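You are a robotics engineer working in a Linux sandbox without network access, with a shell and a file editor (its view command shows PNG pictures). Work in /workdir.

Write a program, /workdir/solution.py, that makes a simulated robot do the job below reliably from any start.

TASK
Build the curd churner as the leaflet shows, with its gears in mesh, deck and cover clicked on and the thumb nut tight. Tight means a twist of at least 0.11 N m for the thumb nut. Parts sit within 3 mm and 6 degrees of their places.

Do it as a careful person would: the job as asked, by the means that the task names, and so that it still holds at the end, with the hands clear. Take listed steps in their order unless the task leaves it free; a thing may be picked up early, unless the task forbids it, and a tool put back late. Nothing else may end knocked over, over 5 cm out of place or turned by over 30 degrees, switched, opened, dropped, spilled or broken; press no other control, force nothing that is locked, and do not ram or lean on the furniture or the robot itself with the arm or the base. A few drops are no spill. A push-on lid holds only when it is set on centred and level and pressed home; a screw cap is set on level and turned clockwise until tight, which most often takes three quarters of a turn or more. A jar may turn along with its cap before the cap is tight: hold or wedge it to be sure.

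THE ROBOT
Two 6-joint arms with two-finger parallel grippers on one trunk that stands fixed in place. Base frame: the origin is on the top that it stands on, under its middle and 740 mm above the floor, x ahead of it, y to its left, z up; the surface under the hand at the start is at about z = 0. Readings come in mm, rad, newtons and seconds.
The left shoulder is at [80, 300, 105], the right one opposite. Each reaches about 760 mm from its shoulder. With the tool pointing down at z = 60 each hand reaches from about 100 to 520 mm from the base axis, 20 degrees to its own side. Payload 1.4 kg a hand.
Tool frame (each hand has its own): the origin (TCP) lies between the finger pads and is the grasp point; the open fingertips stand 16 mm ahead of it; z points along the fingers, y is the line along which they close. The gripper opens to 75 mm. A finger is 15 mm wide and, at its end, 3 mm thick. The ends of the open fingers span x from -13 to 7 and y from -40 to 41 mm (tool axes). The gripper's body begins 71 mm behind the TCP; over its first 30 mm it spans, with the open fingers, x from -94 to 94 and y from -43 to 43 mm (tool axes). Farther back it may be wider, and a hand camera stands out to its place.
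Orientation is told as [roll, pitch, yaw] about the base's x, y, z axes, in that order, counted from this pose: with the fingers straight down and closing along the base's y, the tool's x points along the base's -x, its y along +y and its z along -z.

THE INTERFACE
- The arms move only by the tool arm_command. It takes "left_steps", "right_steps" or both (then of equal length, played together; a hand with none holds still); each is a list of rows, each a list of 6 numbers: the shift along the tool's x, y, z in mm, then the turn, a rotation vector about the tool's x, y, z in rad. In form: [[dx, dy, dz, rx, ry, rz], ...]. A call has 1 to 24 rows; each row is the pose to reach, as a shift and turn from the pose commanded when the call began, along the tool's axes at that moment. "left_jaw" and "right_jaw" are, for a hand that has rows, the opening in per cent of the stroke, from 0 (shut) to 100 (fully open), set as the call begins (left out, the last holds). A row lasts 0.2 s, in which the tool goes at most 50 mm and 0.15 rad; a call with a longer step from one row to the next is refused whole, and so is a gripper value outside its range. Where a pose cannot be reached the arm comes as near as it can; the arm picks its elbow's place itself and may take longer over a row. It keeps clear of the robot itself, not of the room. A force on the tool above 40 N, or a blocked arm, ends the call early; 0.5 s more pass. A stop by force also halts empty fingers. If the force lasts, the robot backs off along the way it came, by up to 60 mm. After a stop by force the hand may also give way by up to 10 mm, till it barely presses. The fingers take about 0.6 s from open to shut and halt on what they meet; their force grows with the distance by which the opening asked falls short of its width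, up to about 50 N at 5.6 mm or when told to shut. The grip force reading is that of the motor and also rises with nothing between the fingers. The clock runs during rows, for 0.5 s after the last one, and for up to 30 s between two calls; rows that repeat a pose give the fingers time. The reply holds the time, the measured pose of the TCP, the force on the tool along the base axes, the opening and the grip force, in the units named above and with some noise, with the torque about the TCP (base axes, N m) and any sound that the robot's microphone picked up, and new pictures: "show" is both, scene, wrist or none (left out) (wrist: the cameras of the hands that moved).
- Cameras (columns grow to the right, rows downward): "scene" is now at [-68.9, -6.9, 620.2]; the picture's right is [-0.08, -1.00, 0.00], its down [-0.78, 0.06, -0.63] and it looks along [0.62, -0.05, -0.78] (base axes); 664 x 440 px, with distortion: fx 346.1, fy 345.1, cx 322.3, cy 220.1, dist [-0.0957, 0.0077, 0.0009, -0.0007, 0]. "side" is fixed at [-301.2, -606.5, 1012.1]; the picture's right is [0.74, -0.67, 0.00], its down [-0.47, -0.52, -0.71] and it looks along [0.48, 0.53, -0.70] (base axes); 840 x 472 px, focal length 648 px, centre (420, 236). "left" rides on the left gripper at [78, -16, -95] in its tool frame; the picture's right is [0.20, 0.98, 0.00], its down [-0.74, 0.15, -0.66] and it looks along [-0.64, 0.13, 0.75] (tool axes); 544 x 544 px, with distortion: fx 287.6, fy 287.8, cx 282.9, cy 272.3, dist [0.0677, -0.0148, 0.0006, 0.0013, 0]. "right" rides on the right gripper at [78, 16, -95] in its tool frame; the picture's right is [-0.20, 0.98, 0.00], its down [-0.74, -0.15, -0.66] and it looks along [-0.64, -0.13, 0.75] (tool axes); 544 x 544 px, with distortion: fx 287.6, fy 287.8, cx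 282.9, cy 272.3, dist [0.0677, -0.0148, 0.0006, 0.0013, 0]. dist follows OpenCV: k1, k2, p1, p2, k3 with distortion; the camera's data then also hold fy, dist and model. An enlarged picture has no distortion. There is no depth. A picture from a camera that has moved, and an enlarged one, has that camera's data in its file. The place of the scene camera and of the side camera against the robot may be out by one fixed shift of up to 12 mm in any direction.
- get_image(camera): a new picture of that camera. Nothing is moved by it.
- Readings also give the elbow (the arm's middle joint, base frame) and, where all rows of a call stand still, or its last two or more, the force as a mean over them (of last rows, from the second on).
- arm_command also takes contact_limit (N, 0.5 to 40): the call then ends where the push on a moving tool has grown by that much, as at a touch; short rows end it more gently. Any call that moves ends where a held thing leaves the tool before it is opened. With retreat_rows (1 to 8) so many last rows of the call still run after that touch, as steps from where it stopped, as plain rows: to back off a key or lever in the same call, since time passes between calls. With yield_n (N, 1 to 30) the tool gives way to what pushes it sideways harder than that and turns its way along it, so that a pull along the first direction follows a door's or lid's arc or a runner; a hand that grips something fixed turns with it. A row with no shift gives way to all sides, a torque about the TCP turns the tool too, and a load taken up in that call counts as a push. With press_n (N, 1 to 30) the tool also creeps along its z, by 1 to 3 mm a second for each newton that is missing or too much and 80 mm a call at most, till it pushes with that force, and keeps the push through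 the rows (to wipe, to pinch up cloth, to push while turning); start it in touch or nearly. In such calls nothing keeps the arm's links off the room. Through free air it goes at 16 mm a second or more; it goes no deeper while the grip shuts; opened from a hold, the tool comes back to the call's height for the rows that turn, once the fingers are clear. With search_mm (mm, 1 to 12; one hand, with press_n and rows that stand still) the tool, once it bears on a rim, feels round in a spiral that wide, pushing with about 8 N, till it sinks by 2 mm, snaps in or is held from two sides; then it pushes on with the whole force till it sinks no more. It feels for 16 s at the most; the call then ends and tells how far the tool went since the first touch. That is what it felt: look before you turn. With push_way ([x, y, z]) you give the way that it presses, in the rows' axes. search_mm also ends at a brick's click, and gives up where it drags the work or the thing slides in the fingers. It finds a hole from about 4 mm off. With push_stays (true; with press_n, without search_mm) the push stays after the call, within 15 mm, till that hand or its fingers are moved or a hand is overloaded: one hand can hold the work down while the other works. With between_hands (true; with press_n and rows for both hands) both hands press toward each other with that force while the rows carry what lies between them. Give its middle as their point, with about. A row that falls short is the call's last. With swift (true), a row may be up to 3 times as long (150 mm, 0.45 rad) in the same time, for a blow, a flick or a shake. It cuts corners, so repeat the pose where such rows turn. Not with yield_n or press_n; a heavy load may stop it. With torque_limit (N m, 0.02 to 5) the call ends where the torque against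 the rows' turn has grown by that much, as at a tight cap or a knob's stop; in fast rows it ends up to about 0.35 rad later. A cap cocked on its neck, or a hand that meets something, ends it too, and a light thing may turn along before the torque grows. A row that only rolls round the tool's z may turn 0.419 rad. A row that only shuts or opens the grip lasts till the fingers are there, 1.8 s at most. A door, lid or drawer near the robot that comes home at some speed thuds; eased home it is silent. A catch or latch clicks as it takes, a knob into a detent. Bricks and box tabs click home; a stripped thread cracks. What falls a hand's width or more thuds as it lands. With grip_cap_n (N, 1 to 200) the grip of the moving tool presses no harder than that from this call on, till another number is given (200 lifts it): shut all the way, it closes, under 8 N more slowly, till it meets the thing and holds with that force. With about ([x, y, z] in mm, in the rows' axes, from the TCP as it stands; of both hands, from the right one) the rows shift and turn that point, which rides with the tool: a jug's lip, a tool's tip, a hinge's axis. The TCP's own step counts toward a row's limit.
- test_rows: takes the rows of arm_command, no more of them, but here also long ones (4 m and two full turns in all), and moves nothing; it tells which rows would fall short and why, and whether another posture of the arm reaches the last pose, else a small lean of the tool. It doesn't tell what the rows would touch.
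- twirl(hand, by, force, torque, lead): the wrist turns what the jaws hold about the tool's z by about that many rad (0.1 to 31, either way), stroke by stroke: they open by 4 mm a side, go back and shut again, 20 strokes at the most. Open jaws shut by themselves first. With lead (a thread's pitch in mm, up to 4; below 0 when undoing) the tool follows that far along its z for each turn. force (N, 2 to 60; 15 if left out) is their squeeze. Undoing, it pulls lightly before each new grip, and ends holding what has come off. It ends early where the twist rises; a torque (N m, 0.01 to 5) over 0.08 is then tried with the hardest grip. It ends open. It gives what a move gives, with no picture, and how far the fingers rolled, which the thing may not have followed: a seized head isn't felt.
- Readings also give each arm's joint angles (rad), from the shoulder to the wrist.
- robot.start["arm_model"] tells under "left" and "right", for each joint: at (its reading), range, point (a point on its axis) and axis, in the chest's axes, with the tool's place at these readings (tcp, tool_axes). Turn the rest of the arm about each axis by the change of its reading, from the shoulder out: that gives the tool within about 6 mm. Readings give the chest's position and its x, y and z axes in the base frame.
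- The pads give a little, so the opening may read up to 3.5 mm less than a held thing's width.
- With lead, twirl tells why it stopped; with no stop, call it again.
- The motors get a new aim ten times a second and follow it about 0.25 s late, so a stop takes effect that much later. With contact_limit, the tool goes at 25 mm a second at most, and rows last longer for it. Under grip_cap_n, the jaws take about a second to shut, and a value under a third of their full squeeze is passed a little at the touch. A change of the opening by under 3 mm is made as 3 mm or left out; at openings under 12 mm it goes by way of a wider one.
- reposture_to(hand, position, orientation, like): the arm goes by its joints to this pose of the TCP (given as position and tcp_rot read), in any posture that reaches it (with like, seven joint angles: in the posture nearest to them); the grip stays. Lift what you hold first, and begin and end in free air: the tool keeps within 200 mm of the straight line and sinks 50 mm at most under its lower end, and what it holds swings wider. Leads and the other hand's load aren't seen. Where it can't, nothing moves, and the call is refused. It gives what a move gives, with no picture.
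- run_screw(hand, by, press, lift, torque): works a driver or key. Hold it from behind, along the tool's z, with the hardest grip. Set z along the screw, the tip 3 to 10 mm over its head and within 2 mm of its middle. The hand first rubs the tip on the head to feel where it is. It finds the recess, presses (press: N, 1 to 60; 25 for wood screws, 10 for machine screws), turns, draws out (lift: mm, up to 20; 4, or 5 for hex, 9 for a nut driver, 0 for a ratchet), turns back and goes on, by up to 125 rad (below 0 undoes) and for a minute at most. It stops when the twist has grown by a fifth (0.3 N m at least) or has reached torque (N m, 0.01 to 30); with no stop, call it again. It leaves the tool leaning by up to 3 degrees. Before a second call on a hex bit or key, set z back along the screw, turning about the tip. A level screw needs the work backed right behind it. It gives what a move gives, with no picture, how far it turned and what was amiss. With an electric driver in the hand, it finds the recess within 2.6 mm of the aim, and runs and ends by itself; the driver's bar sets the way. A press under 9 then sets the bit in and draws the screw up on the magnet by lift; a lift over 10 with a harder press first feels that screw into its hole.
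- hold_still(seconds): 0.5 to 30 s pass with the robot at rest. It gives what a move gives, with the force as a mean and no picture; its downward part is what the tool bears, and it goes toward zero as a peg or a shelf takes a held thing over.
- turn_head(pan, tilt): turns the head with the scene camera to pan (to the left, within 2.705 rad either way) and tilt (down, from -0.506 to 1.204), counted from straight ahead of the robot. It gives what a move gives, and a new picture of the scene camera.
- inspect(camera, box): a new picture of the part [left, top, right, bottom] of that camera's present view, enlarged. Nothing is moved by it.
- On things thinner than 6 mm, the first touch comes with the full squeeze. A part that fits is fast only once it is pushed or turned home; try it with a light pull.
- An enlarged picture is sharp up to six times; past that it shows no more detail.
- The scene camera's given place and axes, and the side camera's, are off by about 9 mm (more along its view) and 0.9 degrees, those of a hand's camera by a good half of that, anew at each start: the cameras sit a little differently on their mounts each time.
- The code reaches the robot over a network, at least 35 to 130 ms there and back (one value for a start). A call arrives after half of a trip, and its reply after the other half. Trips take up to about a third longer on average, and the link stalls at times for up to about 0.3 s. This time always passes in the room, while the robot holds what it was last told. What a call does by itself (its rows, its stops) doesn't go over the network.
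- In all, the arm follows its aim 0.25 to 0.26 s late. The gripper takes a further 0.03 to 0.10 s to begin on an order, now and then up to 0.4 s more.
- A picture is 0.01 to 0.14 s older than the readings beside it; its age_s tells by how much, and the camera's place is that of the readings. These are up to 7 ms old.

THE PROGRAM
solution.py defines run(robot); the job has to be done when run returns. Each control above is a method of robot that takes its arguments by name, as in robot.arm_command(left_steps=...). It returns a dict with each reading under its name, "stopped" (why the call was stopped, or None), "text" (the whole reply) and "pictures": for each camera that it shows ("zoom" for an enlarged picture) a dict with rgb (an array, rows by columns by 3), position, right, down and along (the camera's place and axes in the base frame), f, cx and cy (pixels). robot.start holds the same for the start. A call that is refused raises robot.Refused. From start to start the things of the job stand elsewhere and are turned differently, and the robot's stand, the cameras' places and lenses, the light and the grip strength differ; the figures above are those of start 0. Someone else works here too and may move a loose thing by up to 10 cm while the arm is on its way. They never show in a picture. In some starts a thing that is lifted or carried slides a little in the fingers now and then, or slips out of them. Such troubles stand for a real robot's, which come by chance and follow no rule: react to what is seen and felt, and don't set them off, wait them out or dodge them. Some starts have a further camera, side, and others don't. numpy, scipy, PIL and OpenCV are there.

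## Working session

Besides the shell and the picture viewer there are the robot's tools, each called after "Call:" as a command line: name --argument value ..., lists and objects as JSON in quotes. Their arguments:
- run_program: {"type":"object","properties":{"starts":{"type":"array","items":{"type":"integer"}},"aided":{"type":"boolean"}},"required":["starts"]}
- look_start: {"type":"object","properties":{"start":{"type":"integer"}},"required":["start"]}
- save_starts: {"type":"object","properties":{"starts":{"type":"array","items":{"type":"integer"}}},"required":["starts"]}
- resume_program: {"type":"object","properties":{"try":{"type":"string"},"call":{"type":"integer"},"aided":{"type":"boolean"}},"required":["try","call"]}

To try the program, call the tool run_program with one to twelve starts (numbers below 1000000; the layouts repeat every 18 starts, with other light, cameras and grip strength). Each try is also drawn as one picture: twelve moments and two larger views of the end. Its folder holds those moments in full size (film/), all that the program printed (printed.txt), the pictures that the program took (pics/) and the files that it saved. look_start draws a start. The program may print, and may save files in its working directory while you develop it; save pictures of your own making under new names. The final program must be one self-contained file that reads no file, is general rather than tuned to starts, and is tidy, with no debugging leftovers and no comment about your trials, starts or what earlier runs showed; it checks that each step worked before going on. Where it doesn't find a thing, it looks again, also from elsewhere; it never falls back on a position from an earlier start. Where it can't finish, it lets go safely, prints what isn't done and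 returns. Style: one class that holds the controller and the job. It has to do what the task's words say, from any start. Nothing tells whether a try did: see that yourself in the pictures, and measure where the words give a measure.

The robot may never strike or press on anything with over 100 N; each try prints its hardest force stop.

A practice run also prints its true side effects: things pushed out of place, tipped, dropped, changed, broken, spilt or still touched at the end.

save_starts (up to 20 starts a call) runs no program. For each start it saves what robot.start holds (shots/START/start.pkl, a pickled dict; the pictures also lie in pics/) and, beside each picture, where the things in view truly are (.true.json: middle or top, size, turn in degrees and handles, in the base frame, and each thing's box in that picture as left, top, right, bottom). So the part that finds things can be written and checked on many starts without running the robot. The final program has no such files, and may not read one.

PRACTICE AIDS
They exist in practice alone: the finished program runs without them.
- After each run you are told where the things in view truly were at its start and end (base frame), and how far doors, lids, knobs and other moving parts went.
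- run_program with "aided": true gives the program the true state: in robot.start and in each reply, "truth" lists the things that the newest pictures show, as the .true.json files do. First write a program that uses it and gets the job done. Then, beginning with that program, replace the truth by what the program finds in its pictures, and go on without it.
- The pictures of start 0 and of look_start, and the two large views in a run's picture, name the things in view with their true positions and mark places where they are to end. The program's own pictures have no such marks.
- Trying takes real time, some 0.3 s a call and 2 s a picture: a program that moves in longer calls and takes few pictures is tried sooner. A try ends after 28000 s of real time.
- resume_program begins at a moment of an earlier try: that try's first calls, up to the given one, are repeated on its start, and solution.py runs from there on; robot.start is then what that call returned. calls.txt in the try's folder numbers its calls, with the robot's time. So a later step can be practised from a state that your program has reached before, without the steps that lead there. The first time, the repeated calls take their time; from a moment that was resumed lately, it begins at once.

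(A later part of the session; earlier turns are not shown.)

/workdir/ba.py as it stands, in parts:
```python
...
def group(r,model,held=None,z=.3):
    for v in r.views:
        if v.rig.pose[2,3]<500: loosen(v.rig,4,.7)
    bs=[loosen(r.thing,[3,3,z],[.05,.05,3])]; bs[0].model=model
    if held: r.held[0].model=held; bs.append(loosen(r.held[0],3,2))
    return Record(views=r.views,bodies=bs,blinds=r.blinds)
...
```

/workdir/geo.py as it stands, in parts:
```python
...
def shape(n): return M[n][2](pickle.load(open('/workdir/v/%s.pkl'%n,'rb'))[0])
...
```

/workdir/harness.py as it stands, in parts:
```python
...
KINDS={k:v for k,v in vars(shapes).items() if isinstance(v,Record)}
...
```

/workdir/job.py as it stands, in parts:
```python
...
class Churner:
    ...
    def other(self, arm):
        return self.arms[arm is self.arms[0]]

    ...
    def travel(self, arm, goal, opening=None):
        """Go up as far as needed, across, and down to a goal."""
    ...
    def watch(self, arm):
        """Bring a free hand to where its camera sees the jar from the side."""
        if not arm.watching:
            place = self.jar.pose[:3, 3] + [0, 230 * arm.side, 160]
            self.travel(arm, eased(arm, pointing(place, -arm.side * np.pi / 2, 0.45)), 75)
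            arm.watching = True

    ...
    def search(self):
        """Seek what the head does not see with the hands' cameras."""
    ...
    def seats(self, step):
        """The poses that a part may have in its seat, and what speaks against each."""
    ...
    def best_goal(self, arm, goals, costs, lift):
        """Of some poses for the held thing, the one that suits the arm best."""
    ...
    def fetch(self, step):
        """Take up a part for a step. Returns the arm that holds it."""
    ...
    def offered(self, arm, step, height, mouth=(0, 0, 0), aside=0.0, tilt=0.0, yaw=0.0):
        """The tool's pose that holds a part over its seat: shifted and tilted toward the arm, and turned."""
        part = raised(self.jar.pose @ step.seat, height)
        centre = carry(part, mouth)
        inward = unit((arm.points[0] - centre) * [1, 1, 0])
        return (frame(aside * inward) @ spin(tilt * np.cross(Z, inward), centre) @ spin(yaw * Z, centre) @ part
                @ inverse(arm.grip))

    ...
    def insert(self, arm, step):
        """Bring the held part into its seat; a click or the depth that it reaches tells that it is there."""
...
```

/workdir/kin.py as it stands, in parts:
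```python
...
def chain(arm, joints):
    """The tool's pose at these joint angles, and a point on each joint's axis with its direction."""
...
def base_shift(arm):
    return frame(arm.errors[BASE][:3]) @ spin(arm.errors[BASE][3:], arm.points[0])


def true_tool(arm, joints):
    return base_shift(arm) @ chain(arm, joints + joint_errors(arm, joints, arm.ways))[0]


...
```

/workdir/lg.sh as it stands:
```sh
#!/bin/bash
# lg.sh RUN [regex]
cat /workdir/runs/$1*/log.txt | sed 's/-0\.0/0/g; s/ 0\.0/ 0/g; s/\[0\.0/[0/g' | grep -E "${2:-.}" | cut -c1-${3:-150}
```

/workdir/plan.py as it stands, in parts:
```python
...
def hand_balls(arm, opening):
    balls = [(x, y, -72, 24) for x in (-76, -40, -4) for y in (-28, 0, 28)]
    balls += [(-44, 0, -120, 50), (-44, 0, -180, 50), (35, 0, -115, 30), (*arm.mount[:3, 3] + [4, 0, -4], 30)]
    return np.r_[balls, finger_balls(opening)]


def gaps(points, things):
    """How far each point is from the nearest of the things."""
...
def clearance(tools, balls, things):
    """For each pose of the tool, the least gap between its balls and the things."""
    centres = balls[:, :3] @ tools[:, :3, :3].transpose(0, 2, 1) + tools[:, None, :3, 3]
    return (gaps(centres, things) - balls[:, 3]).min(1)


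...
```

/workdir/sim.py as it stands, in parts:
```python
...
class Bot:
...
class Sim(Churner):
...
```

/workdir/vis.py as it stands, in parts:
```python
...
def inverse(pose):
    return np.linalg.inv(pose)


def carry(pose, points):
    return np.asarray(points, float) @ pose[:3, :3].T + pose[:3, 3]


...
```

Call:
run_program --starts '[55,56,57,58,59,61,62,64,66,68,69,70]'

```text
start 55: the program ran to its end; ended at 1050 s after 633 calls; force stops 0; side effects: none; picture: runs/036_start55/film.png
truly, at the start (base frame, mm): churner beater middle [286.0, 263.0, 51.0], turned 52.0 degrees; small gear middle [212.0, -103.0, 13.0], turned 63.0 degrees; churner beater middle [227.0, 7.0, 51.0], turned 138.0 degrees; small gear middle [210.0, -318.0, 9.0], turned -63.0 degrees; big gear middle [201.0, -232.0, 27.0], turned -39.0 degrees; churner crank middle [186.0, 205.0, 15.0], turned -58.0 degrees; gear deck middle [466.0, -39.0, 43.0], turned 93.0 degrees; gear cover middle [467.0, -204.0, 18.0], turned 6.0 degrees; thumb nut middle [480.0, -292.0, 17.0], turned 130.0 degrees; churner jar middle [345.0, -10.0, 44.0], turned -90.0 degrees; blue stock tumbler middle [585.0, 525.0, 45.0], turned 90.0 degrees; churner work board middle [375.0, -10.0, 12.0], turned -90.0 degrees; yellow stock tumbler middle [685.0, 455.0, 45.0], turned 90.0 degrees; purple stock tumbler middle [680.0, -475.0, 45.0], turned 90.0 degrees; churner leaflet middle [645.0, -37.0, 133.0], turned -88.0 degrees; green stock tumbler middle [670.0, 540.0, 45.0], turned 90.0 degrees
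truly, at the end (base frame, mm): churner beater middle [326.0, 5.0, 58.0], turned -15.0 degrees; small gear middle [362.0, 6.0, 92.0], turned -20.0 degrees; churner beater middle [362.0, 6.0, 58.0], turned 164.0 degrees; small gear middle [326.0, 5.0, 92.0], turned -21.0 degrees; big gear middle [345.0, -29.0, 106.0], turned -86.0 degrees; churner crank middle [346.0, -54.0, 131.0], turned -87.0 degrees; gear deck middle [344.0, -15.0, 107.0], turned -89.0 degrees; gear cover middle [344.0, -15.0, 108.0], turned -89.0 degrees; thumb nut middle [344.0, -29.0, 137.0], turned 175.0 degrees
Trying again: the jar is not where it was.
The churner is built and its thumb nut is tight.
calls 633 real 2377

start 56: the program ran to its end; ended at 822 s after 539 calls; force stops 0; side effects: ch gear is still touched; picture: runs/036_start56/film.png
truly, at the start (base frame, mm): churner beater middle [148.0, 363.0, 12.0], turned 119.0 degrees; small gear middle [236.0, -207.0, 18.0], turned 30.0 degrees; churner beater middle [232.0, 435.0, 51.0], turned 140.0 degrees; small gear middle [299.0, -261.0, 18.0], turned -144.0 degrees; big gear middle [208.0, -58.0, 28.0], turned 45.0 degrees; churner crank middle [233.0, 142.0, 24.0], turned 45.0 degrees; gear deck middle [458.0, 258.0, 43.0], turned -111.0 degrees; gear cover middle [475.0, -2.0, 18.0], turned -104.0 degrees; thumb nut middle [362.0, -170.0, 17.0], turned 178.0 degrees; churner jar middle [345.0, 90.0, 44.0], turned -90.0 degrees; churner work board middle [375.0, 90.0, 12.0], turned -90.0 degrees; purple stock tumbler middle [680.0, -375.0, 45.0], turned 90.0 degrees; churner leaflet middle [648.0, 90.0, 133.0], turned -90.0 degrees; red stock tumbler middle [675.0, -460.0, 45.0], turned 90.0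 degrees; blue stock tumbler middle [585.0, 625.0, 45.0], turned 90.0 degrees; yellow stock tumbler middle [685.0, 555.0, 45.0], turned 90.0 degrees
truly, at the end (base frame, mm): churner beater middle [394.0, 26.0, 63.0], turned -14.0 degrees; small gear middle [394.0, -9.0, 97.0], turned 19.0 degrees; churner beater middle [396.0, -9.0, 63.0], turned -70.0 degrees; small gear middle [392.0, 27.0, 96.0], turned 166.0 degrees; big gear middle [357.0, 7.0, 147.0], turned 128.0 degrees; churner crank middle [233.0, 142.0, 24.0], turned 45.0 degrees; gear deck middle [372.0, 8.0, 110.0], turned -175.0 degrees; gear cover middle [476.0, -2.0, 18.0], turned -104.0 degrees; thumb nut middle [362.0, -170.0, 17.0], turned 178.0 degrees; churner jar middle [376.0, 7.0, 48.0], turned -175.0 degrees; churner work board middle [375.0, 90.0, 12.0], turned -90.0 degrees; churner leaflet middle [648.0, 90.0, 133.0], turned -90.0 degrees; purple stock tumbler middle [680.0, -375.0, 45.0], turned 90.0 degrees; red stock tumbler middle [675.0, -460.0, 45.0], turned 90.0 degrees
Trying again: the jar is not where it was.
Trying again: the big gear does not go in.
Trying again: the big gear does not go in.
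arness.py", line 40, in quota
    if step.n>=QUOTA: raise RuntimeError('quota')
                      ^^^^^^^^^^^^^^^^^^^^^^^^^^^
RuntimeError: quota

calls 539 real 1435

start 57: the program ran to its end; ended at 1127 s after 672 calls; force stops 0; side effects: none; picture: runs/036_start57/film.png
truly, at the start (base frame, mm): churner beater middle [150.0, 149.0, 12.0], turned 54.0 degrees; small gear middle [229.0, -276.0, 18.0], turned -115.0 degrees; churner beater middle [149.0, 239.0, 16.0], turned -93.0 degrees; small gear middle [261.0, -53.0, 18.0], turned -94.0 degrees; big gear middle [231.0, -201.0, 32.0], turned -161.0 degrees; churner crank middle [301.0, 244.0, 24.0], turned 177.0 degrees; gear deck middle [472.0, 98.0, 43.0], turned 12.0 degrees; gear cover middle [431.0, -210.0, 18.0], turned -80.0 degrees; thumb nut middle [357.0, -319.0, 17.0], turned 26.0 degrees; churner jar middle [345.0, -10.0, 44.0], turned -90.0 degrees; blue stock tumbler middle [585.0, 525.0, 45.0], turned 90.0 degrees; churner work board middle [375.0, -10.0, 12.0], turned -90.0 degrees; yellow stock tumbler middle [685.0, 455.0, 45.0], turned 90.0 degrees; purple stock tumbler middle [680.0, -475.0, 45.0], turned 90.0 degrees; green stock tumbler middle [670.0, 540.0, 45.0], turned 90.0 degrees; churner leaflet middle [648.0, -10.0, 133.0], turned -90.0 degrees
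truly, at the end (base frame, mm): churner beater middle [364.0, 5.0, 58.0], turned 31.0 degrees; small gear middle [364.0, 6.0, 92.0], turned -65.0 degrees; churner beater middle [328.0, 5.0, 58.0], turned -4.0 degrees; small gear middle [328.0, 5.0, 92.0], turned -100.0 degrees; big gear middle [346.0, -29.0, 106.0], turned -149.0 degrees; churner crank middle [346.0, -54.0, 131.0], turned -90.0 degrees; gear deck middle [346.0, -15.0, 107.0], turned -91.0 degrees; gear cover middle [346.0, -15.0, 108.0], turned -91.0 degrees; thumb nut middle [346.0, -29.0, 137.0], turned 64.0 degrees
Trying again: the crank is not where it was.
The churner is built and its thumb nut is tight.
calls 672 real 2583

start 58: the program ran to its end; ended at 298 s after 133 calls; force stops 0; side effects: ch beater0 is still touched; picture: runs/036_start58/film.png
truly, at the start (base frame, mm): churner beater middle [96.0, 84.0, 12.0], turned 81.0 degrees; small gear middle [221.0, 172.0, 18.0], turned -143.0 degrees; churner beater middle [252.0, 488.0, 12.0], turned 179.0 degrees; small gear middle [147.0, -177.0, 9.0], turned -175.0 degrees; big gear middle [177.0, 9.0, 32.0], turned 12.0 degrees; churner crank middle [209.0, 363.0, 24.0], turned 178.0 degrees; gear deck middle [376.0, 252.0, 43.0], turned 73.0 degrees; gear cover middle [410.0, -93.0, 18.0], turned -72.0 degrees; thumb nut middle [383.0, -213.0, 17.0], turned -151.0 degrees; purple stock tumbler middle [630.0, -425.0, 45.0], turned 90.0 degrees; churner work board middle [325.0, 40.0, 12.0], turned -90.0 degrees; churner jar middle [295.0, 40.0, 44.0], turned -90.0 degrees; churner leaflet middle [597.0, 67.0, 133.0], turned -91.0 degrees; blue stock tumbler middle [535.0, 575.0, 45.0], turned 90.0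 degrees; red stock tumbler middle [625.0, -510.0, 45.0], turned 90.0 degrees; yellow stock tumbler middle [635.0, 505.0, 45.0], turned 90.0 degrees
truly, at the end (base frame, mm): churner beater middle [96.0, 83.0, 28.0], turned 80.0 degrees; small gear middle [221.0, 172.0, 18.0], turned -143.0 degrees; churner beater middle [313.0, 60.0, 58.0], turned -43.0 degrees; big gear middle [177.0, 9.0, 32.0], turned 12.0 degrees; churner crank middle [209.0, 363.0, 24.0], turned 178.0 degrees; gear deck middle [376.0, 252.0, 43.0], turned 73.0 degrees; gear cover middle [410.0, -93.0, 18.0], turned -72.0 degrees; thumb nut middle [383.0, -213.0, 17.0], turned -151.0 degrees; churner jar middle [295.0, 40.0, 44.0], turned -90.0 degrees; churner work board middle [325.0, 40.0, 12.0], turned -90.0 degrees
Trying again: there is no clear way for the right hand.
Trying again: there is no clear way for the right hand.
Trying again: there is no clear way for the right hand.
arness.py", line 40, in quota
    if step.n>=QUOTA: raise RuntimeError('quota')
                      ^^^^^^^^^^^^^^^^^^^^^^^^^^^
RuntimeError: quota

calls 133 real 506

start 59: the program ran to its end; ended at 1026 s after 637 calls; force stops 0; side effects: none; picture: runs/036_start59/film.png
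truly, at the start (base frame, mm): churner beater middle [242.0, 272.0, 51.0], turned -122.0 degrees; small gear middle [234.0, -253.0, 18.0], turned -54.0 degrees; churner beater middle [248.0, 94.0, 51.0], turned 28.0 degrees; small gear middle [297.0, -354.0, 18.0], turned -119.0 degrees; big gear middle [200.0, -33.0, 27.0], turned 124.0 degrees; churner crank middle [200.0, 189.0, 15.0], turned -109.0 degrees; gear deck middle [472.0, -57.0, 43.0], turned 107.0 degrees; gear cover middle [403.0, -214.0, 18.0], turned 86.0 degrees; thumb nut middle [487.0, -250.0, 17.0], turned 171.0 degrees; churner jar middle [345.0, -10.0, 44.0], turned -90.0 degrees; blue stock tumbler middle [585.0, 525.0, 45.0], turned 90.0 degrees; churner work board middle [375.0, -10.0, 12.0], turned -90.0 degrees; yellow stock tumbler middle [685.0, 455.0, 45.0], turned 90.0 degrees; purple stock tumbler middle [680.0, -475.0, 45.0], turned 90.0 degrees; green stock tumbler middle [670.0, 540.0, 45.0], turned 90.0 degrees; churner leaflet middle [650.0, -3.0, 133.0], turned -90.0 degrees
truly, at the end (base frame, mm): churner beater middle [328.0, 10.0, 58.0], turned 129.0 degrees; small gear middle [328.0, 10.0, 92.0], turned 40.0 degrees; churner beater middle [363.0, 7.0, 58.0], turned -15.0 degrees; small gear middle [363.0, 7.0, 92.0], turned -14.0 degrees; big gear middle [344.0, -26.0, 106.0], turned 31.0 degrees; churner crank middle [343.0, -52.0, 131.0], turned -91.0 degrees; gear deck middle [344.0, -12.0, 107.0], turned -93.0 degrees; gear cover middle [344.0, -12.0, 108.0], turned -93.0 degrees; thumb nut middle [344.0, -26.0, 137.0], turned -160.0 degrees
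Trying again: the beater is not where it was.
The churner is built and its thumb nut is tight.
calls 637 real 2268

start 61: the program ran to its end; ended at 1032 s after 629 calls; force stops 0; side effects: none; picture: runs/036_start61/film.png
truly, at the start (base frame, mm): churner beater middle [154.0, 70.0, 12.0], turned -93.0 degrees; small gear middle [195.0, -157.0, 9.0], turned 101.0 degrees; churner beater middle [303.0, 313.0, 51.0], turned -120.0 degrees; small gear middle [242.0, -328.0, 18.0], turned 106.0 degrees; big gear middle [185.0, -73.0, 23.0], turned -42.0 degrees; churner crank middle [192.0, 222.0, 15.0], turned 54.0 degrees; gear deck middle [425.0, 160.0, 43.0], turned -90.0 degrees; gear cover middle [408.0, -174.0, 18.0], turned 29.0 degrees; thumb nut middle [459.0, -304.0, 17.0], turned -56.0 degrees; churner jar middle [345.0, -10.0, 44.0], turned -90.0 degrees; blue stock tumbler middle [585.0, 525.0, 45.0], turned 90.0 degrees; churner work board middle [375.0, -10.0, 12.0], turned -90.0 degrees; yellow stock tumbler middle [685.0, 455.0, 45.0], turned 90.0 degrees; purple stock tumbler middle [680.0, -475.0, 45.0], turned 90.0 degrees; green stock tumbler middle [670.0, 540.0, 45.0], turned 90.0 degrees; churner leaflet middle [646.0, 4.0, 133.0], turned -92.0 degrees
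truly, at the end (base frame, mm): churner beater middle [328.0, 9.0, 58.0], turned -86.0 degrees; small gear middle [364.0, 9.0, 92.0], turned 65.0 degrees; churner beater middle [364.0, 9.0, 58.0], turned 160.0 degrees; small gear middle [328.0, 9.0, 92.0], turned 90.0 degrees; big gear middle [346.0, -25.0, 106.0], turned -87.0 degrees; churner crank middle [346.0, -50.0, 131.0], turned -89.0 degrees; gear deck middle [346.0, -11.0, 107.0], turned -90.0 degrees; gear cover middle [346.0, -11.0, 108.0], turned -91.0 degrees; thumb nut middle [346.0, -25.0, 137.0], turned -11.0 degrees
The churner is built and its thumb nut is tight.
calls 629 real 2368

start 62: the program ran to its end; ended at 1026 s after 650 calls; force stops 0; side effects: none; picture: runs/036_start62/film.png
truly, at the start (base frame, mm): churner beater middle [261.0, 103.0, 51.0], turned 46.0 degrees; small gear middle [235.0, 188.0, 18.0], turned 163.0 degrees; churner beater middle [239.0, 394.0, 51.0], turned 47.0 degrees; small gear middle [231.0, 35.0, 18.0], turned -132.0 degrees; big gear middle [244.0, -200.0, 32.0], turned 36.0 degrees; churner crank middle [210.0, 278.0, 21.0], turned -19.0 degrees; gear deck middle [342.0, 272.0, 43.0], turned 69.0 degrees; gear cover middle [374.0, -134.0, 18.0], turned -29.0 degrees; thumb nut middle [469.0, -247.0, 17.0], turned -50.0 degrees; churner jar middle [345.0, 90.0, 44.0], turned -90.0 degrees; churner work board middle [375.0, 90.0, 12.0], turned -90.0 degrees; purple stock tumbler middle [680.0, -375.0, 45.0], turned 90.0 degrees; churner leaflet middle [648.0, 90.0, 133.0], turned -90.0 degrees; red stock tumbler middle [675.0, -460.0, 45.0], turned 90.0 degrees; blue stock tumbler middle [585.0, 625.0, 45.0], turned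 90.0 degrees; yellow stock tumbler middle [685.0, 555.0, 45.0], turned 90.0 degrees
truly, at the end (base frame, mm): churner beater middle [325.0, 103.0, 58.0], turned 65.0 degrees; small gear middle [325.0, 103.0, 92.0], turned 63.0 degrees; churner beater middle [361.0, 103.0, 58.0], turned -80.0 degrees; small gear middle [361.0, 103.0, 92.0], turned -82.0 degrees; big gear middle [344.0, 69.0, 106.0], turned 94.0 degrees; churner crank middle [345.0, 44.0, 131.0], turned -88.0 degrees; gear deck middle [343.0, 83.0, 107.0], turned -89.0 degrees; gear cover middle [343.0, 83.0, 108.0], turned -89.0 degrees; thumb nut middle [343.0, 69.0, 137.0], turned -3.0 degrees
Trying again: the beater is not where it was.
The churner is built and its thumb nut is tight.
calls 650 real 2633

start 64: the program ran to its end; ended at 502 s after 225 calls; force stops 0; side effects: none; picture: runs/036_start64/film.png
truly, at the start (base frame, mm): churner beater middle [147.0, 222.0, 12.0], turned 117.0 degrees; small gear middle [301.0, 194.0, 18.0], turned -40.0 degrees; churner beater middle [208.0, 373.0, 42.0], turned 9.0 degrees; small gear middle [236.0, 88.0, 18.0], turned -115.0 degrees; big gear middle [210.0, -171.0, 29.0], turned -150.0 degrees; churner crank middle [310.0, 377.0, 24.0], turned 32.0 degrees; gear deck middle [433.0, 282.0, 43.0], turned 39.0 degrees; gear cover middle [355.0, -63.0, 18.0], turned -70.0 degrees; thumb nut middle [362.0, -255.0, 17.0], turned 160.0 degrees; churner jar middle [345.0, 90.0, 44.0], turned -90.0 degrees; churner work board middle [375.0, 90.0, 12.0], turned -90.0 degrees; purple stock tumbler middle [680.0, -375.0, 45.0], turned 90.0 degrees; churner leaflet middle [645.0, 114.0, 133.0], turned -91.0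 degrees; red stock tumbler middle [675.0, -460.0, 45.0], turned 90.0 degrees; blue stock tumbler middle [585.0, 625.0, 45.0], turned 90.0 degrees; yellow stock tumbler middle [685.0, 555.0, 45.0], turned 90.0 degrees
truly, at the end (base frame, mm): churner beater middle [147.0, 222.0, 12.0], turned 117.0 degrees; small gear middle [301.0, 194.0, 18.0], turned -40.0 degrees; churner beater middle [453.0, 6.0, 60.0], turned -111.0 degrees; small gear middle [236.0, 88.0, 18.0], turned -115.0 degrees; big gear middle [210.0, -171.0, 29.0], turned -150.0 degrees; churner crank middle [310.0, 377.0, 24.0], turned 32.0 degrees; gear deck middle [433.0, 282.0, 43.0], turned 39.0 degrees; gear cover middle [355.0, -67.0, 18.0], turned -72.0 degrees; thumb nut middle [362.0, -255.0, 17.0], turned 160.0 degrees
Trying again: the fingers have missed the beater.
Trying again: the jar is not found.
Trying again: there is no clear way for the right hand.
arness.py", line 40, in quota
    if step.n>=QUOTA: raise RuntimeError('quota')
                      ^^^^^^^^^^^^^^^^^^^^^^^^^^^
RuntimeError: quota

calls 225 real 651

start 66: the program ran to its end; ended at 1069 s after 647 calls; force stops 0; side effects: none; picture: runs/036_start66/film.png
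truly, at the start (base frame, mm): churner beater middle [229.0, 139.0, 51.0], turned 148.0 degrees; small gear middle [242.0, -222.0, 18.0], turned 171.0 degrees; churner beater middle [263.0, -87.0, 51.0], turned -165.0 degrees; small gear middle [228.0, -154.0, 18.0], turned -167.0 degrees; big gear middle [306.0, -308.0, 32.0], turned -132.0 degrees; churner crank middle [299.0, 453.0, 11.0], turned -11.0 degrees; gear deck middle [480.0, 40.0, 43.0], turned -83.0 degrees; gear cover middle [446.0, -181.0, 18.0], turned 110.0 degrees; thumb nut middle [396.0, -316.0, 17.0], turned 103.0 degrees; churner jar middle [345.0, 40.0, 44.0], turned -90.0 degrees; churner work board middle [375.0, 40.0, 12.0], turned -90.0 degrees; purple stock tumbler middle [680.0, -425.0, 45.0], turned 90.0 degrees; blue stock tumbler middle [585.0, 575.0, 45.0], turned 90.0 degrees; churner leaflet middle [648.0, 40.0, 133.0], turned -90.0 degrees; red stock tumbler middle [675.0, -510.0, 45.0], turned 90.0 degrees; yellow stock tumbler middle [685.0, 505.0, 45.0], turned 90.0 degrees
truly, at the end (base frame, mm): churner beater middle [365.0, 54.0, 58.0], turned 104.0 degrees; small gear middle [329.0, 56.0, 92.0], turned -176.0 degrees; churner beater middle [329.0, 56.0, 58.0], turned -171.0 degrees; small gear middle [364.0, 54.0, 92.0], turned -172.0 degrees; big gear middle [345.0, 21.0, 106.0], turned -89.0 degrees; churner crank middle [345.0, -5.0, 131.0], turned -90.0 degrees; gear deck middle [346.0, 35.0, 107.0], turned -92.0 degrees; gear cover middle [346.0, 35.0, 108.0], turned -92.0 degrees; thumb nut middle [346.0, 21.0, 137.0], turned 159.0 degrees
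Trying again: the crank is not where it was.
The churner is built and its thumb nut is tight.
calls 647 real 2404

start 68: the program ran to its end; ended at 289 s after 153 calls; force stops 0; side effects: none; picture: runs/036_start68/film.png
truly, at the start (base frame, mm): churner beater middle [147.0, 356.0, 12.0], turned -114.0 degrees; small gear middle [218.0, 66.0, 14.0], turned 19.0 degrees; churner beater middle [229.0, 215.0, 51.0], turned 51.0 degrees; small gear middle [316.0, -157.0, 18.0], turned -123.0 degrees; big gear middle [243.0, -200.0, 32.0], turned -170.0 degrees; churner crank middle [274.0, 433.0, 24.0], turned -124.0 degrees; gear deck middle [395.0, 219.0, 43.0], turned -78.0 degrees; gear cover middle [473.0, 40.0, 18.0], turned 98.0 degrees; thumb nut middle [472.0, -175.0, 17.0], turned -58.0 degrees; churner jar middle [345.0, 90.0, 44.0], turned -90.0 degrees; churner work board middle [375.0, 90.0, 12.0], turned -90.0 degrees; purple stock tumbler middle [680.0, -375.0, 45.0], turned 90.0 degrees; churner leaflet middle [648.0, 90.0, 133.0], turned -90.0 degrees; red stock tumbler middle [675.0, -460.0, 45.0], turned 90.0 degrees; blue stock tumbler middle [585.0, 625.0, 45.0], turned 90.0 degrees; yellow stock tumbler middle [685.0, 555.0, 45.0], turned 90.0 degrees
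truly, at the end (base frame, mm): churner beater middle [147.0, 356.0, 12.0], turned -114.0 degrees; small gear middle [218.0, 66.0, 14.0], turned 19.0 degrees; churner beater middle [363.0, 110.0, 58.0], turned -13.0 degrees; small gear middle [316.0, -157.0, 18.0], turned -123.0 degrees; big gear middle [243.0, -200.0, 32.0], turned -170.0 degrees; churner crank middle [274.0, 433.0, 24.0], turned -124.0 degrees; gear deck middle [441.0, 281.0, 43.0], turned -79.0 degrees; gear cover middle [473.0, 40.0, 18.0], turned 98.0 degrees; thumb nut middle [472.0, -175.0, 17.0], turned -58.0 degrees; blue stock tumbler middle [585.0, 625.0, 45.0], turned 90.0 degrees
Trying again: the fingers have missed the beater.
Trying again: the fingers have missed the beater.
Trying again: the fingers have missed the beater.
arness.py", line 40, in quota
    if step.n>=QUOTA: raise RuntimeError('quota')
                      ^^^^^^^^^^^^^^^^^^^^^^^^^^^
RuntimeError: quota

calls 153 real 513

start 69: the program ran to its end; ended at 1145 s after 675 calls; force stops 0; side effects: none; picture: runs/036_start69/film.png
truly, at the start (base frame, mm): churner beater middle [236.0, 192.0, 51.0], turned 50.0 degrees; small gear middle [302.0, -290.0, 18.0], turned 177.0 degrees; churner beater middle [164.0, 328.0, 16.0], turned 83.0 degrees; small gear middle [197.0, -78.0, 9.0], turned -130.0 degrees; big gear middle [261.0, -349.0, 32.0], turned 176.0 degrees; churner crank middle [321.0, 357.0, 24.0], turned -140.0 degrees; gear deck middle [372.0, 154.0, 43.0], turned -79.0 degrees; gear cover middle [481.0, -29.0, 18.0], turned -83.0 degrees; thumb nut middle [447.0, -356.0, 17.0], turned 0.0 degrees; churner jar middle [345.0, -10.0, 44.0], turned -90.0 degrees; blue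 stock tumbler middle [585.0, 525.0, 45.0], turned 90.0 degrees; churner work board middle [375.0, -10.0, 12.0], turned -90.0 degrees; yellow stock tumbler middle [685.0, 455.0, 45.0], turned 90.0 degrees; purple stock tumbler middle [680.0, -475.0, 45.0], turned 90.0 degrees; green stock tumbler middle [670.0, 540.0, 45.0], turned 90.0 degrees; churner leaflet middle [648.0, -10.0, 133.0], turned -90.0 degrees
truly, at the end (base frame, mm): churner beater middle [365.0, 9.0, 58.0], turned -13.0 degrees; small gear middle [366.0, 9.0, 92.0], turned -104.0 degrees; churner beater middle [330.0, 9.0, 58.0], turned 131.0 degrees; small gear middle [330.0, 9.0, 92.0], turned -137.0 degrees; big gear middle [348.0, -25.0, 106.0], turned -146.0 degrees; churner crank middle [349.0, -50.0, 131.0], turned -88.0 degrees; gear deck middle [348.0, -11.0, 107.0], turned -89.0 degrees; gear cover middle [348.0, -11.0, 108.0], turned -89.0 degrees; thumb nut middle [348.0, -25.0, 137.0], turned 62.0 degrees
Trying again: the small gear is not where it was.
The churner is built and its thumb nut is tight.
calls 675 real 2708

start 70: the program ran to its end; ended at 905 s after 587 calls; force stops 0; side effects: none; picture: runs/036_start70/film.png
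truly, at the start (base frame, mm): churner beater middle [198.0, 139.0, 42.0], turned 101.0 degrees; small gear middle [199.0, 284.0, 9.0], turned 156.0 degrees; churner beater middle [259.0, 255.0, 51.0], turned -157.0 degrees; small gear middle [200.0, 56.0, 9.0], turned 32.0 degrees; big gear middle [217.0, -192.0, 30.0], turned -64.0 degrees; churner crank middle [216.0, 422.0, 22.0], turned -126.0 degrees; gear deck middle [389.0, 311.0, 43.0], turned 179.0 degrees; gear cover middle [391.0, -91.0, 18.0], turned -148.0 degrees; thumb nut middle [386.0, -243.0, 17.0], turned 41.0 degrees; churner jar middle [345.0, 90.0, 44.0], turned -90.0 degrees; churner work board middle [375.0, 90.0, 12.0], turned -90.0 degrees; purple stock tumbler middle [680.0, -375.0, 45.0], turned 90.0 degrees; churner leaflet middle [646.0, 86.0, 133.0], turned -90.0 degrees; red stock tumbler middle [675.0, -460.0, 45.0], turned 90.0 degrees; blue stock tumbler middle [585.0, 625.0, 45.0], turned 90.0 degrees; yellow stock tumbler middle [685.0, 555.0, 45.0], turned 90.0 degrees
truly, at the end (base frame, mm): churner beater middle [328.0, 103.0, 58.0], turned 64.0 degrees; small gear middle [328.0, 104.0, 92.0], turned 156.0 degrees; churner beater middle [363.0, 104.0, 58.0], turned 129.0 degrees; small gear middle [364.0, 103.0, 92.0], turned 40.0 degrees; big gear middle [345.0, 69.0, 106.0], turned -146.0 degrees; churner crank middle [347.0, 44.0, 131.0], turned -87.0 degrees; gear deck middle [346.0, 83.0, 107.0], turned -90.0 degrees; gear cover middle [346.0, 83.0, 108.0], turned -90.0 degrees; thumb nut middle [346.0, 69.0, 137.0], turned 86.0 degrees
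The churner is built and its thumb nut is tight.
calls 587 real 2158
```

```bash
cd /workdir; ./lg.sh 036_start56 'STEP|TROUBLE|STOP|found|heard|press|SETDOWN|gripped' 130 | cut -c1-130 | sed -n 12,70p
```

```text
#49 t139 gripped 6.50 8.20
#72 t174 press 3 [-1.0 -0.7 5.6]
#81 t179 STEP beater left False 50.74 24.50 102.00
#94 t198 gripped 22.40 24.50
#96 t200 SETDOWN [351.8 415.7 21.2] 90.26
#114 t232 found deck 0.80 [456.3 273.4 42.0] 03
#114 t232 found jar 0.77 [342.8 105.2 44.2] 0.11
#114 t232 found big gear 0.78 [205.3 -42.6 28.6] 13.69
#114 t232 found crank 0.85 [230.4 158.1 23.5] 00
#114 t232 found cover 0.66 [472.8 12.9 18.0] 00
#114 t232 found thumb nut 0.79 [359.7 -155.3 16.3] 00
#114 t232 found small gear 0.81 [296.4 -246.1 17.5] 00
#114 t232 found small gear 0.81 [233.3 -192.0 17.5] 00
#114 t232 found beater 0.79 [311.2 423.5 21.1] 89.97
#114 t232 STEP beater left False 5.17 8.20 60.00
#125 t257 gripped 6.50 8.20
#127 t258 SETDOWN [313.3 425.2 9.0] 00
#134 t275 STEP beater left True 2.20 8.20 10.00
#146 t291 gripped 6.50 8.20
#170 t327 press 3 [-1.4 0.5 2.8]
#179 t332 STEP deck left True 2.26 7.90 15.00
#189 t346 gripped 6.80 7.90
#214 t374 heard: snap
#214 t374 press 23 [-2.5 2.2 21.1]
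#223 t378 STEP small gear left True 5.36 15 20.00
#236 t406 gripped 13.30 15
#252 t437 press 3 [-0.8 -0.7 5.5]
#261 t441 STEP small gear right True 6.94 15 20.00
#272 t466 gripped 13.00 15
#292 t502 press 3 [-3.5 -5.2 0.6]
#301 t506 STEP big gear left True 2.97 18 20.00
#317 t540 gripped 16.90 18
#329 t564 TROUBLE the jar is not where it was
#345 t591 found jar 0.54 [369.8 22.6 74.2] 0.11
#345 t591 found crank 0.86 [230.2 158.1 23.6] 0.95
#345 t591 found cover 0.99 [459.2 25.7 18.0] 00
#345 t591 found thumb nut 0.77 [359.8 -155.3 16.3] 00
#436 t692 TROUBLE the big gear does not go in
#452 t717 found jar 0.54 [371.9 22.8 74.1] 08
#452 t717 found crank 0.87 [230.3 158.0 23.7] 1.09
#452 t717 found cover 0.99 [461.9 26.3 18.0] 00
#452 t717 found thumb nut 0.79 [359.9 -155.3 16.3] 00
#452 t717 SETDOWN [313.3 425.2 9.0] 00
#458 t736 STEP big gear left True 3.35 18 20.00
#468 t747 gripped 16.40 18
#539 t822 TROUBLE the big gear does not go in
```

View /workdir/runs/036_start56/film.png

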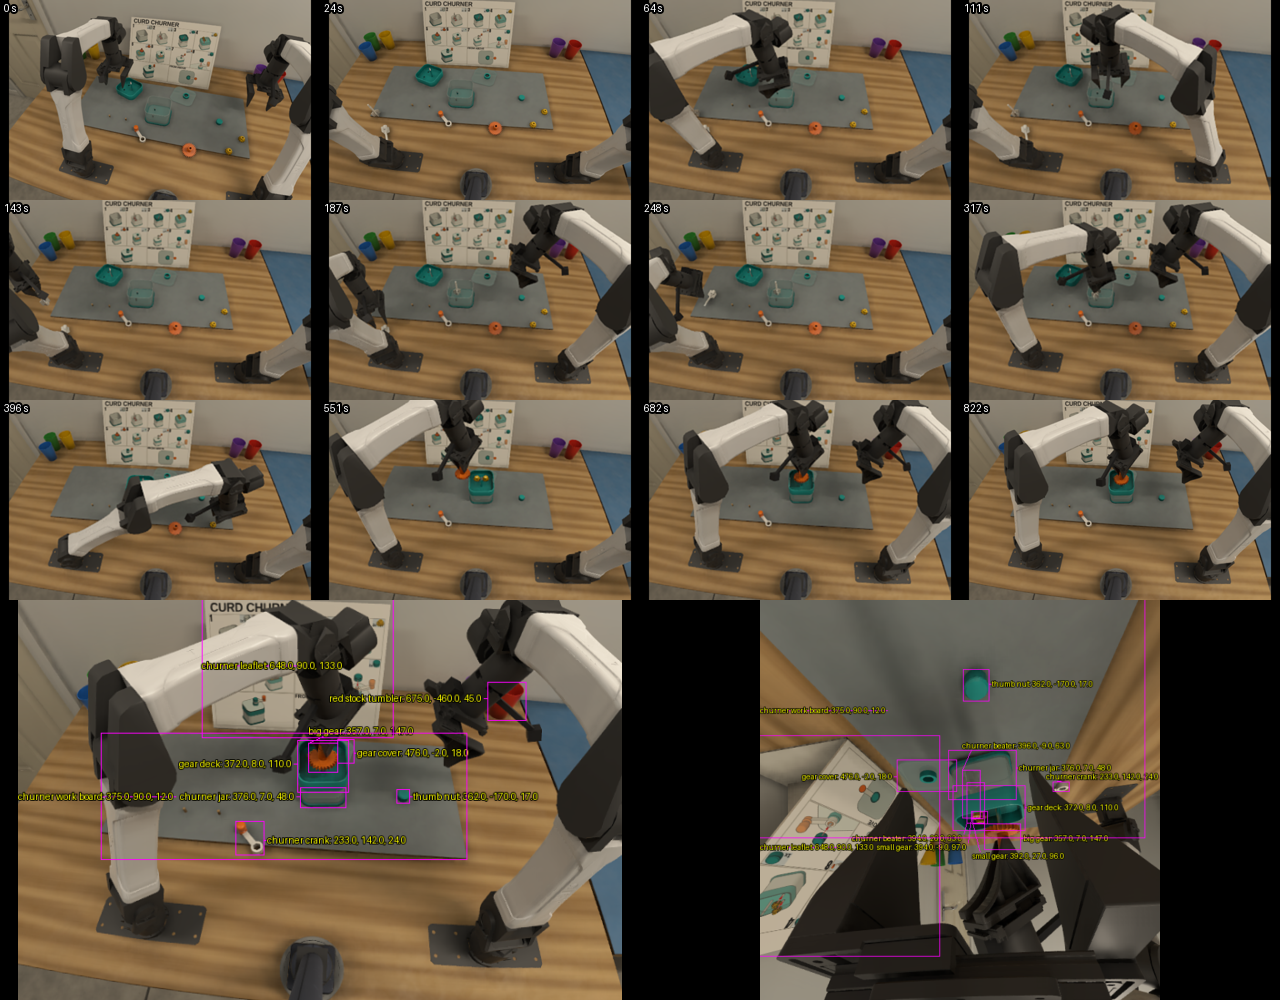

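```bash
cd /workdir && ./lg.sh 036_start56 '^#(29[0-9]|3[0-3][0-9]) ' 190 | uniq | tail -22; grep -nE '^ *(30[0-9]|31[0-9]|32[0-9])\b' runs/036_start56/calls.txt | cut -c1-110 | head -32; ls runs/036_start56/film; ls runs/036_start56/pics | wc -l
```

```text
#290 t498 off [-1.4 -1.0 9.8 0 0 -0.1]
#292 t502 press 3 [-3.5 -5.2 0.6]
#293 t503 off [-1.1 0.5 -0.6 -0.2 0.1 0.4]
#298 t506 o056 look jar 71/970 64/992 87/404 [1.4 -0.8 0.4 0 -0.1 -0.1 0 0 0 0]
#301 t506 o057 seat small gear 86/829 70/117 83/222 [0.1 0.4 -0.4 -0.1 -0.1 0 82.2 82.2 81.9 32.3]
#301 t506 SNAP
#301 t506 STEP big gear left True 2.97 18 20.00
#310 t531 o058 look big gear 86/1254 82/161 [0 0.1 0.2 0 0 0 0.3 0.1 -0.7 -13.2]
#314 t536 o059 look big gear 86/1318 [0.1 0 -0.1 0 0 0 -0.3 0 0.2 -0.1]
#317 t540 gripped 16.90 18
#319 t542 o060 grip big gear 84/1326 [0 -0.1 -0.1 0.4 -0.1 0.1]
#324 t562 SNAP
#326 t564 o061 grip big gear 86/1323 [0 -0.1 -0.1 0.3 -0.1 0.1]
#329 t564 o062 look jar 9/746,74/640 16/977,28/415 6/660,36/298 [2.1 -1.7 0.9 -0.7 -0.9 0.1 -0.6 -0.3 0 -0.3]
#329 t564 TROUBLE the jar is not where it was
300:300 506.9 s inspect
301:301 507.0 s inspect
302:302 509.7 s arm_command
303:303 515.1 s arm_command
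304:304 520.5 s arm_command
305:305 522.5 s arm_command
306:306 528.0 s arm_command
307:307 529.5 s arm_command
308:308 531.3 s arm_command
309:309 531.4 s inspect
310:310 531.5 s inspect
311:311 533.5 s arm_command
312:312 535.5 s arm_command
313:313 535.6 s inspect
314:314 535.8 s inspect
315:315 537.7 s arm_command
316:316 538.7 s arm_command
317:317 540.3 s arm_command
318:318 541.7 s arm_command
319:319 541.8 s inspect
320:320 545.5 s arm_command
321:321 550.9 s arm_command
322:322 552.1 s arm_command
323:323 557.5 s arm_command
324:324 562.3 s arm_command
325:325 563.5 s arm_command
326:326 563.5 s inspect
327:327 564.0 s inspect
328:328 564.4 s inspect
329:329 564.5 s inspect
00_0s.png
01_24s.png
02_64s.png
03_111s.png
04_143s.png
05_187s.png
06_248s.png
07_317s.png
08_396s.png
09_551s.png
10_682s.png
11_822s.png
456
```

```bash
cd /workdir && ls runs/036_start56/pics | grep -E '^(30[0-9]|31[0-9]|32[0-9])' | tr '\n' ' '; cat tile.py | head -20; python tile.py a 3 500 runs/036_start56/pics/301_*.png runs/036_start56/pics/309_*.png runs/036_start56/pics/313_*.png runs/036_start56/pics/327_*.png runs/036_start56/pics/328_*.png runs/036_start56/film/09_551s.png; ls v | head
```

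```text
300_zoom.json 300_zoom.png 301_zoom.json 301_zoom.png 304_zoom.json 304_zoom.png 305_zoom.json 305_zoom.png 310_zoom.json 310_zoom.png 319_zoom.json 319_zoom.png 320_zoom.json 320_zoom.png 321_zoom.json 321_zoom.png 322_zoom.json 322_zoom.png import sys, cv2, numpy as np
def tile(files, out, cols=2, w=None, labels=True):
    ims=[cv2.imread(f) if isinstance(f,str) else f for f in files]
    if w: ims=[cv2.resize(i,(w,int(i.shape[0]*w/i.shape[1])),interpolation=cv2.INTER_AREA if w<i.shape[1] else cv2.INTER_CUBIC) for i in ims]
    H=max(i.shape[0] for i in ims); W=max(i.shape[1] for i in ims)
    rows=(len(ims)+cols-1)//cols
    o=np.zeros((rows*H,cols*W,3),np.uint8)
    for k,i in enumerate(ims):
        i=i.copy()
        if labels and isinstance(files[k],str):
            p=files[k].split('/')
            cv2.putText(i,(p[-3][-8:] if len(p)>2 else '')+'/'+p[-1][:-4],(4,14),0,0.45,(0,255,255),1)
        o[k//cols*H:k//cols*H+i.shape[0],k%cols*W:k%cols*W+i.shape[1]]=i
    cv2.imwrite(out,o)
if __name__=='__main__':
    tile(sys.argv[4:],sys.argv[1],int(sys.argv[2]),int(sys.argv[3]) or None)
B0.pkl
a.png
arms6.pkl
b.png
beater.pkl
big.pkl
c.png
cal6.pkl
cover.pkl
crank.pkl[ WARN:0@0.019] global loadsave.cpp:275 findDecoder imread_('runs/036_start56/pics/309_*.png'): can't open/read file: check file path/integrity
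[ WARN:0@0.019] global loadsave.cpp:275 findDecoder imread_('runs/036_start56/pics/313_*.png'): can't open/read file: check file path/integrity
[ WARN:0@0.019] global loadsave.cpp:275 findDecoder imread_('runs/036_start56/pics/327_*.png'): can't open/read file: check file path/integrity
[ WARN:0@0.019] global loadsave.cpp:275 findDecoder imread_('runs/036_start56/pics/328_*.png'): can't open/read file: check file path/integrity
Traceback (most recent call last):
  File "/workdir/tile.py", line 16, in <module>
    tile(sys.argv[4:],sys.argv[1],int(sys.argv[2]),int(sys.argv[3]) or None)
    ~~~~^^^^^^^^^^^^^^^^^^^^^^^^^^^^^^^^^^^^^^^^^^^^^^^^^^^^^^^^^^^^^^^^^^^^
  File "/workdir/tile.py", line 4, in tile
    if w: ims=[cv2.resize(i,(w,int(i.shape[0]*w/i.shape[1])),interpolation=cv2.INTER_AREA if w<i.shape[1] else cv2.INTER_CUBIC) for i in ims]
                                   ^^^^^^^
AttributeError: 'NoneType' object has no attribute 'shape'
```

```bash
cd /workdir && R=runs/036_start56; python - <<'EOF'
import cv2,numpy as np
R='/workdir/runs/036_start56/'
ims=[cv2.imread(R+f) for f in ('o057_seat.jpg','o058_look.jpg','o062_look.jpg')]
ims=[cv2.resize(i,None,fx=.7,fy=.7,interpolation=cv2.INTER_AREA) for i in ims]
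W=max(i.shape[1] for i in ims)
cv2.imwrite('/workdir/v/a.png',np.vstack([np.pad(i,((0,0),(0,W-i.shape[1]),(0,0))) for i in ims]))
EOF
```

```text
(no output)
```

View /workdir/v/a.png

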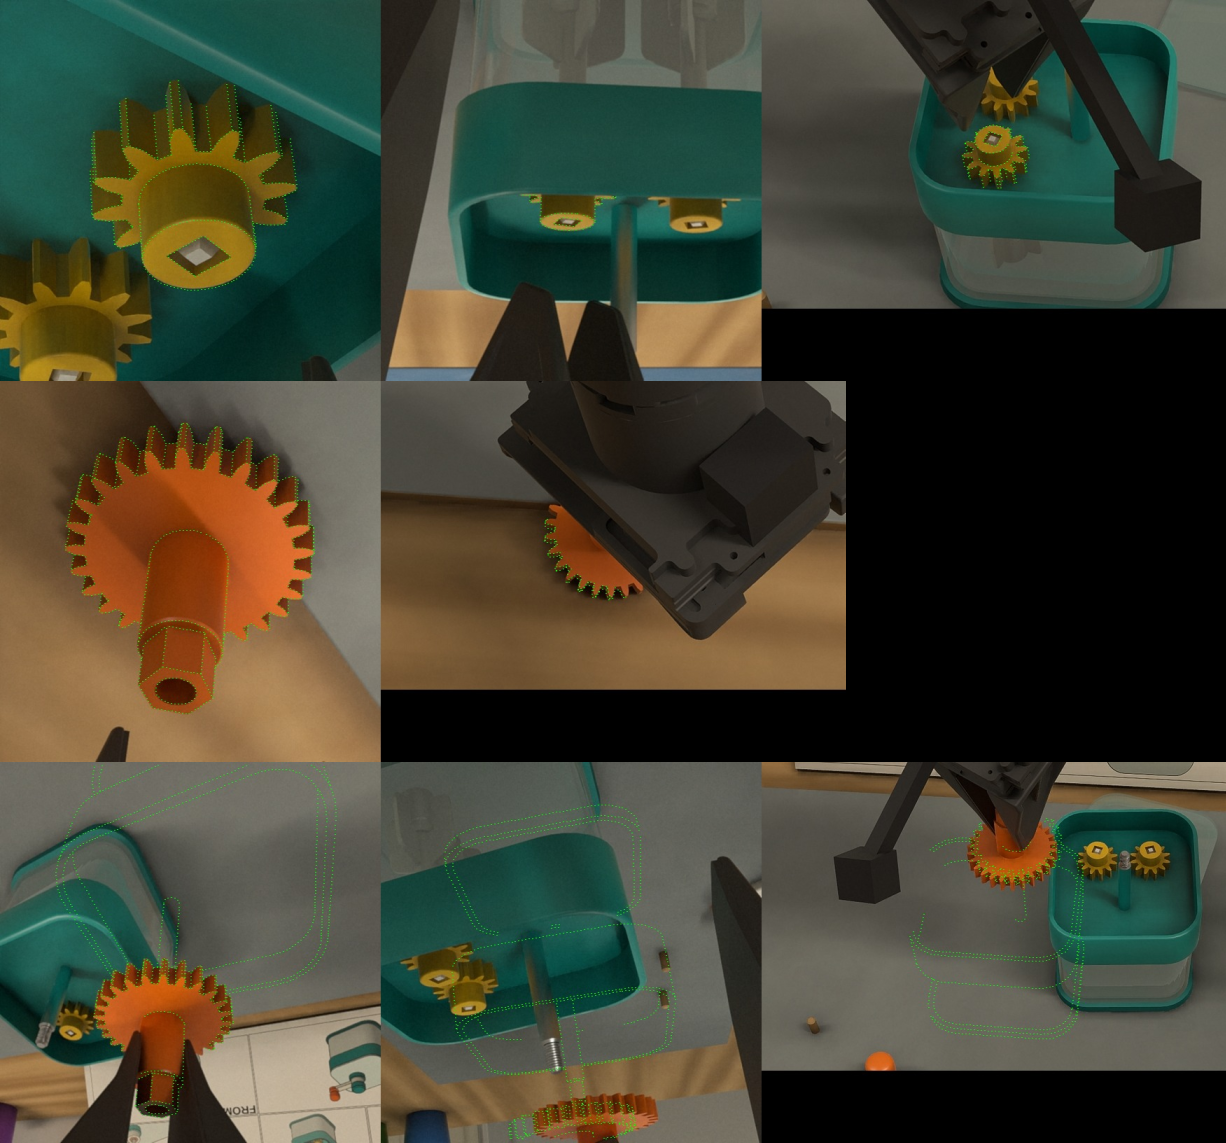

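```bash
cd /workdir && cat > replay.py <<'EOF'
# load a state snapshot into the kinematic sim
import sys; sys.path.insert(0,'/workdir')
from sim import *
def load(run,call):
    d=glob.glob('/workdir/runs/%s*/state%04d.pkl'%(run,call))[0]; k=int(re.search(r'start(\d+)',d).group(1))%18
    b=Bot(k); u=pickle.Unpickler(open(d,'rb')); u.persistent_load=lambda n:b if n=='robot' else KINDS[n]
    s=Sim.__new__(Sim); vars(s).update(u.load()); s.log=[]
    for a in s.arms: b.arm[a.hand]=a; b.cmd[a.hand]=a.ordered; b.q[a.hand]=a.joints.copy(); b.op[a.hand]=a.opening
    return s
EOF
cat > /tmp/t.py <<'EOF'
from replay import *
s=load('036_start56',301); tr=[]
s.robot.trace=lambda h,q:tr.append((s.robot.n,h,q.copy()))
step=s.steps[5]; arm=s.fetch(step); step.seat=inverse(s.jar.pose)@s.best_goal(arm,*s.seats(step),step.over); s.travel(arm,s.offered(arm,step,step.over+4)); s.watch(s.other(arm))
ch=[s.jar]+[t.part for t in s.steps if t.part]
import itertools
for (n,h),g in itertools.groupby(tr,key=lambda e:e[:2]):
    a=s.arms[h=='right']; Q=[e[2] for e in g]; T=np.array([true_tool(a,q) for q in Q]); c=clearance(T,hand_balls(a,40),ch)
    L=[]
    for q in Q:
        t,p,_=chain(a,q); st=[*p[1:4],carry(t,a.wrist)]
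        L.append([gaps(carry(base_shift(a),np.linspace(u,v,12)),ch).min() for u,v in zip(st,st[1:])])
    print(n+302,h,len(Q),T[0,:3,3],T[-1,:3,3],'hand %.0f'%c.min(),'links',np.min(L,0),np.degrees(Q[-1]))
EOF
PYTHONPATH=/workdir python /tmp/t.py
```

```text
Traceback (most recent call last):
  File "/tmp/t.py", line 1, in <module>
    from replay import *
  File "/workdir/replay.py", line 3, in <module>
    from sim import *
  File "/workdir/sim.py", line 3, in <module>
    from harness import *
  File "/workdir/harness.py", line 3, in <module>
    from job import *
  File "/workdir/job.py", line 1, in <module>
    from plan import *
  File "/workdir/plan.py", line 1, in <module>
    from find import *
  File "/workdir/find.py", line 1, in <module>
    from shapes import *
  File "/workdir/shapes.py", line 1, in <module>
    from kin import *
  File "/workdir/kin.py", line 1, in <module>
    from vis import *
  File "/workdir/vis.py", line 1, in <module>
    import cv2
ModuleNotFoundError: No module named 'cv2'
```

```bash
cd /workdir && cp /tmp/t.py t20.py && python t20.py
```

```text
302 right 4 [323.2 122.6 149.5] [323.  122.7 168. ] hand 10 links [200.  200.  191.9] [58.5 39.5 41.3 72.2 94.7  8.6]
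303 right 24 [323.3 122.4 168. ] [ 476.7 -341.2  210.7] hand 16 links [200. 200. 200.] [-6.9 22.9 57.8 72.5 92.7  5.1]
304 right 24 [ 466.1 -373.   212.6] [  16.4 -594.9  225.5] hand 150 links [200. 200. 200.] [-98.4  -0.3  81.   73.   90.1   0.2]
305 right 7 [   7.6 -591.4  225.4] [ -15.7 -580.7  225. ] hand 150 links [200. 200. 200.] [-104.9   -1.9   82.6   73.    89.9   -0.1]
306 left 24 [342.2 337.7 161.4] [233.3 -21.4 132.4] hand 1 links [200.  200.  183.5] [ 63.8  15.5  84.4  68.5  81.5 -66.8]
307 left 5 [223.2 -29.4 131.4] [203.5 -42.9 129.5] hand 72 links [200. 200. 200.] [ 69.6  16.7  83.6  67.4  82.8 -64.3]
308 left 6 [203.8 -42.5 117.8] [204.2 -41.   87.4] hand 47 links [200. 200. 200.] [ 69.6  17.   92.8  58.3  83.  -64.3]
309 left 2 [204.4 -42.4  88.9] [204.4 -42.4  88.9] hand 48 links [200. 200. 200.] [ 69.7  17.   92.5  58.3  83.  -64.3]
310 left 7 [204.5 -41.8  78.1] [203.8 -40.8  41.9] hand 18 links [200.  200.  188.4] [ 69.8  18.9 100.7  48.6  83.1 -64.2]
311 left 2 [203.3 -41.6  38.4] [203.3 -41.6  38.4] hand 17 links [200.  200.  186.7] [ 69.8  19.5 100.7  48.3  82.8 -64.2]
312 left 4 [203.3 -41.6  38.4] [203.3 -41.6  38.4] hand 17 links [200.  200.  186.7] [ 69.8  19.5 100.7  48.3  82.8 -64.2]
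313 left 4 [203.7 -43.   47.6] [203.4 -43.1  60. ] hand 20 links [200.  200.  192.3] [ 69.8  18.3  97.3  52.4  82.8 -64.2]
314 left 12 [203.3 -43.9  77.9] [202.6 -44.  190.2] hand 40 links [200. 200. 200.] [ 69.6  19.8  65.3  82.9  82.7 -64.5]
315 left 20 [204.3 -42.2 190.2] [339.7  92.  190. ] hand 34 links [200. 200. 200.] [36.3 13.7 74.2 74.  84.8 -8.2]
316 left 2 [340.6  92.8 184.2] [341.1  93.1 181.9] hand 31 links [200. 200. 200.] [36.1 13.2 76.7 71.9 84.8 -8.2]
317 right 24 [ -15.4 -580.8  225. ] [ 328.1 -447.6  195.5] hand 150 links [200. 200. 200.] [-33.4   2.5  85.4  73.3  77.2 -36. ]
318 right 21 [ 341.1 -425.9  193.6] [ 344.8 -126.5  169.9] hand 150 links [200. 200. 200.] [ 24.6   6.   87.7  73.5  66.9 -65. ]
```

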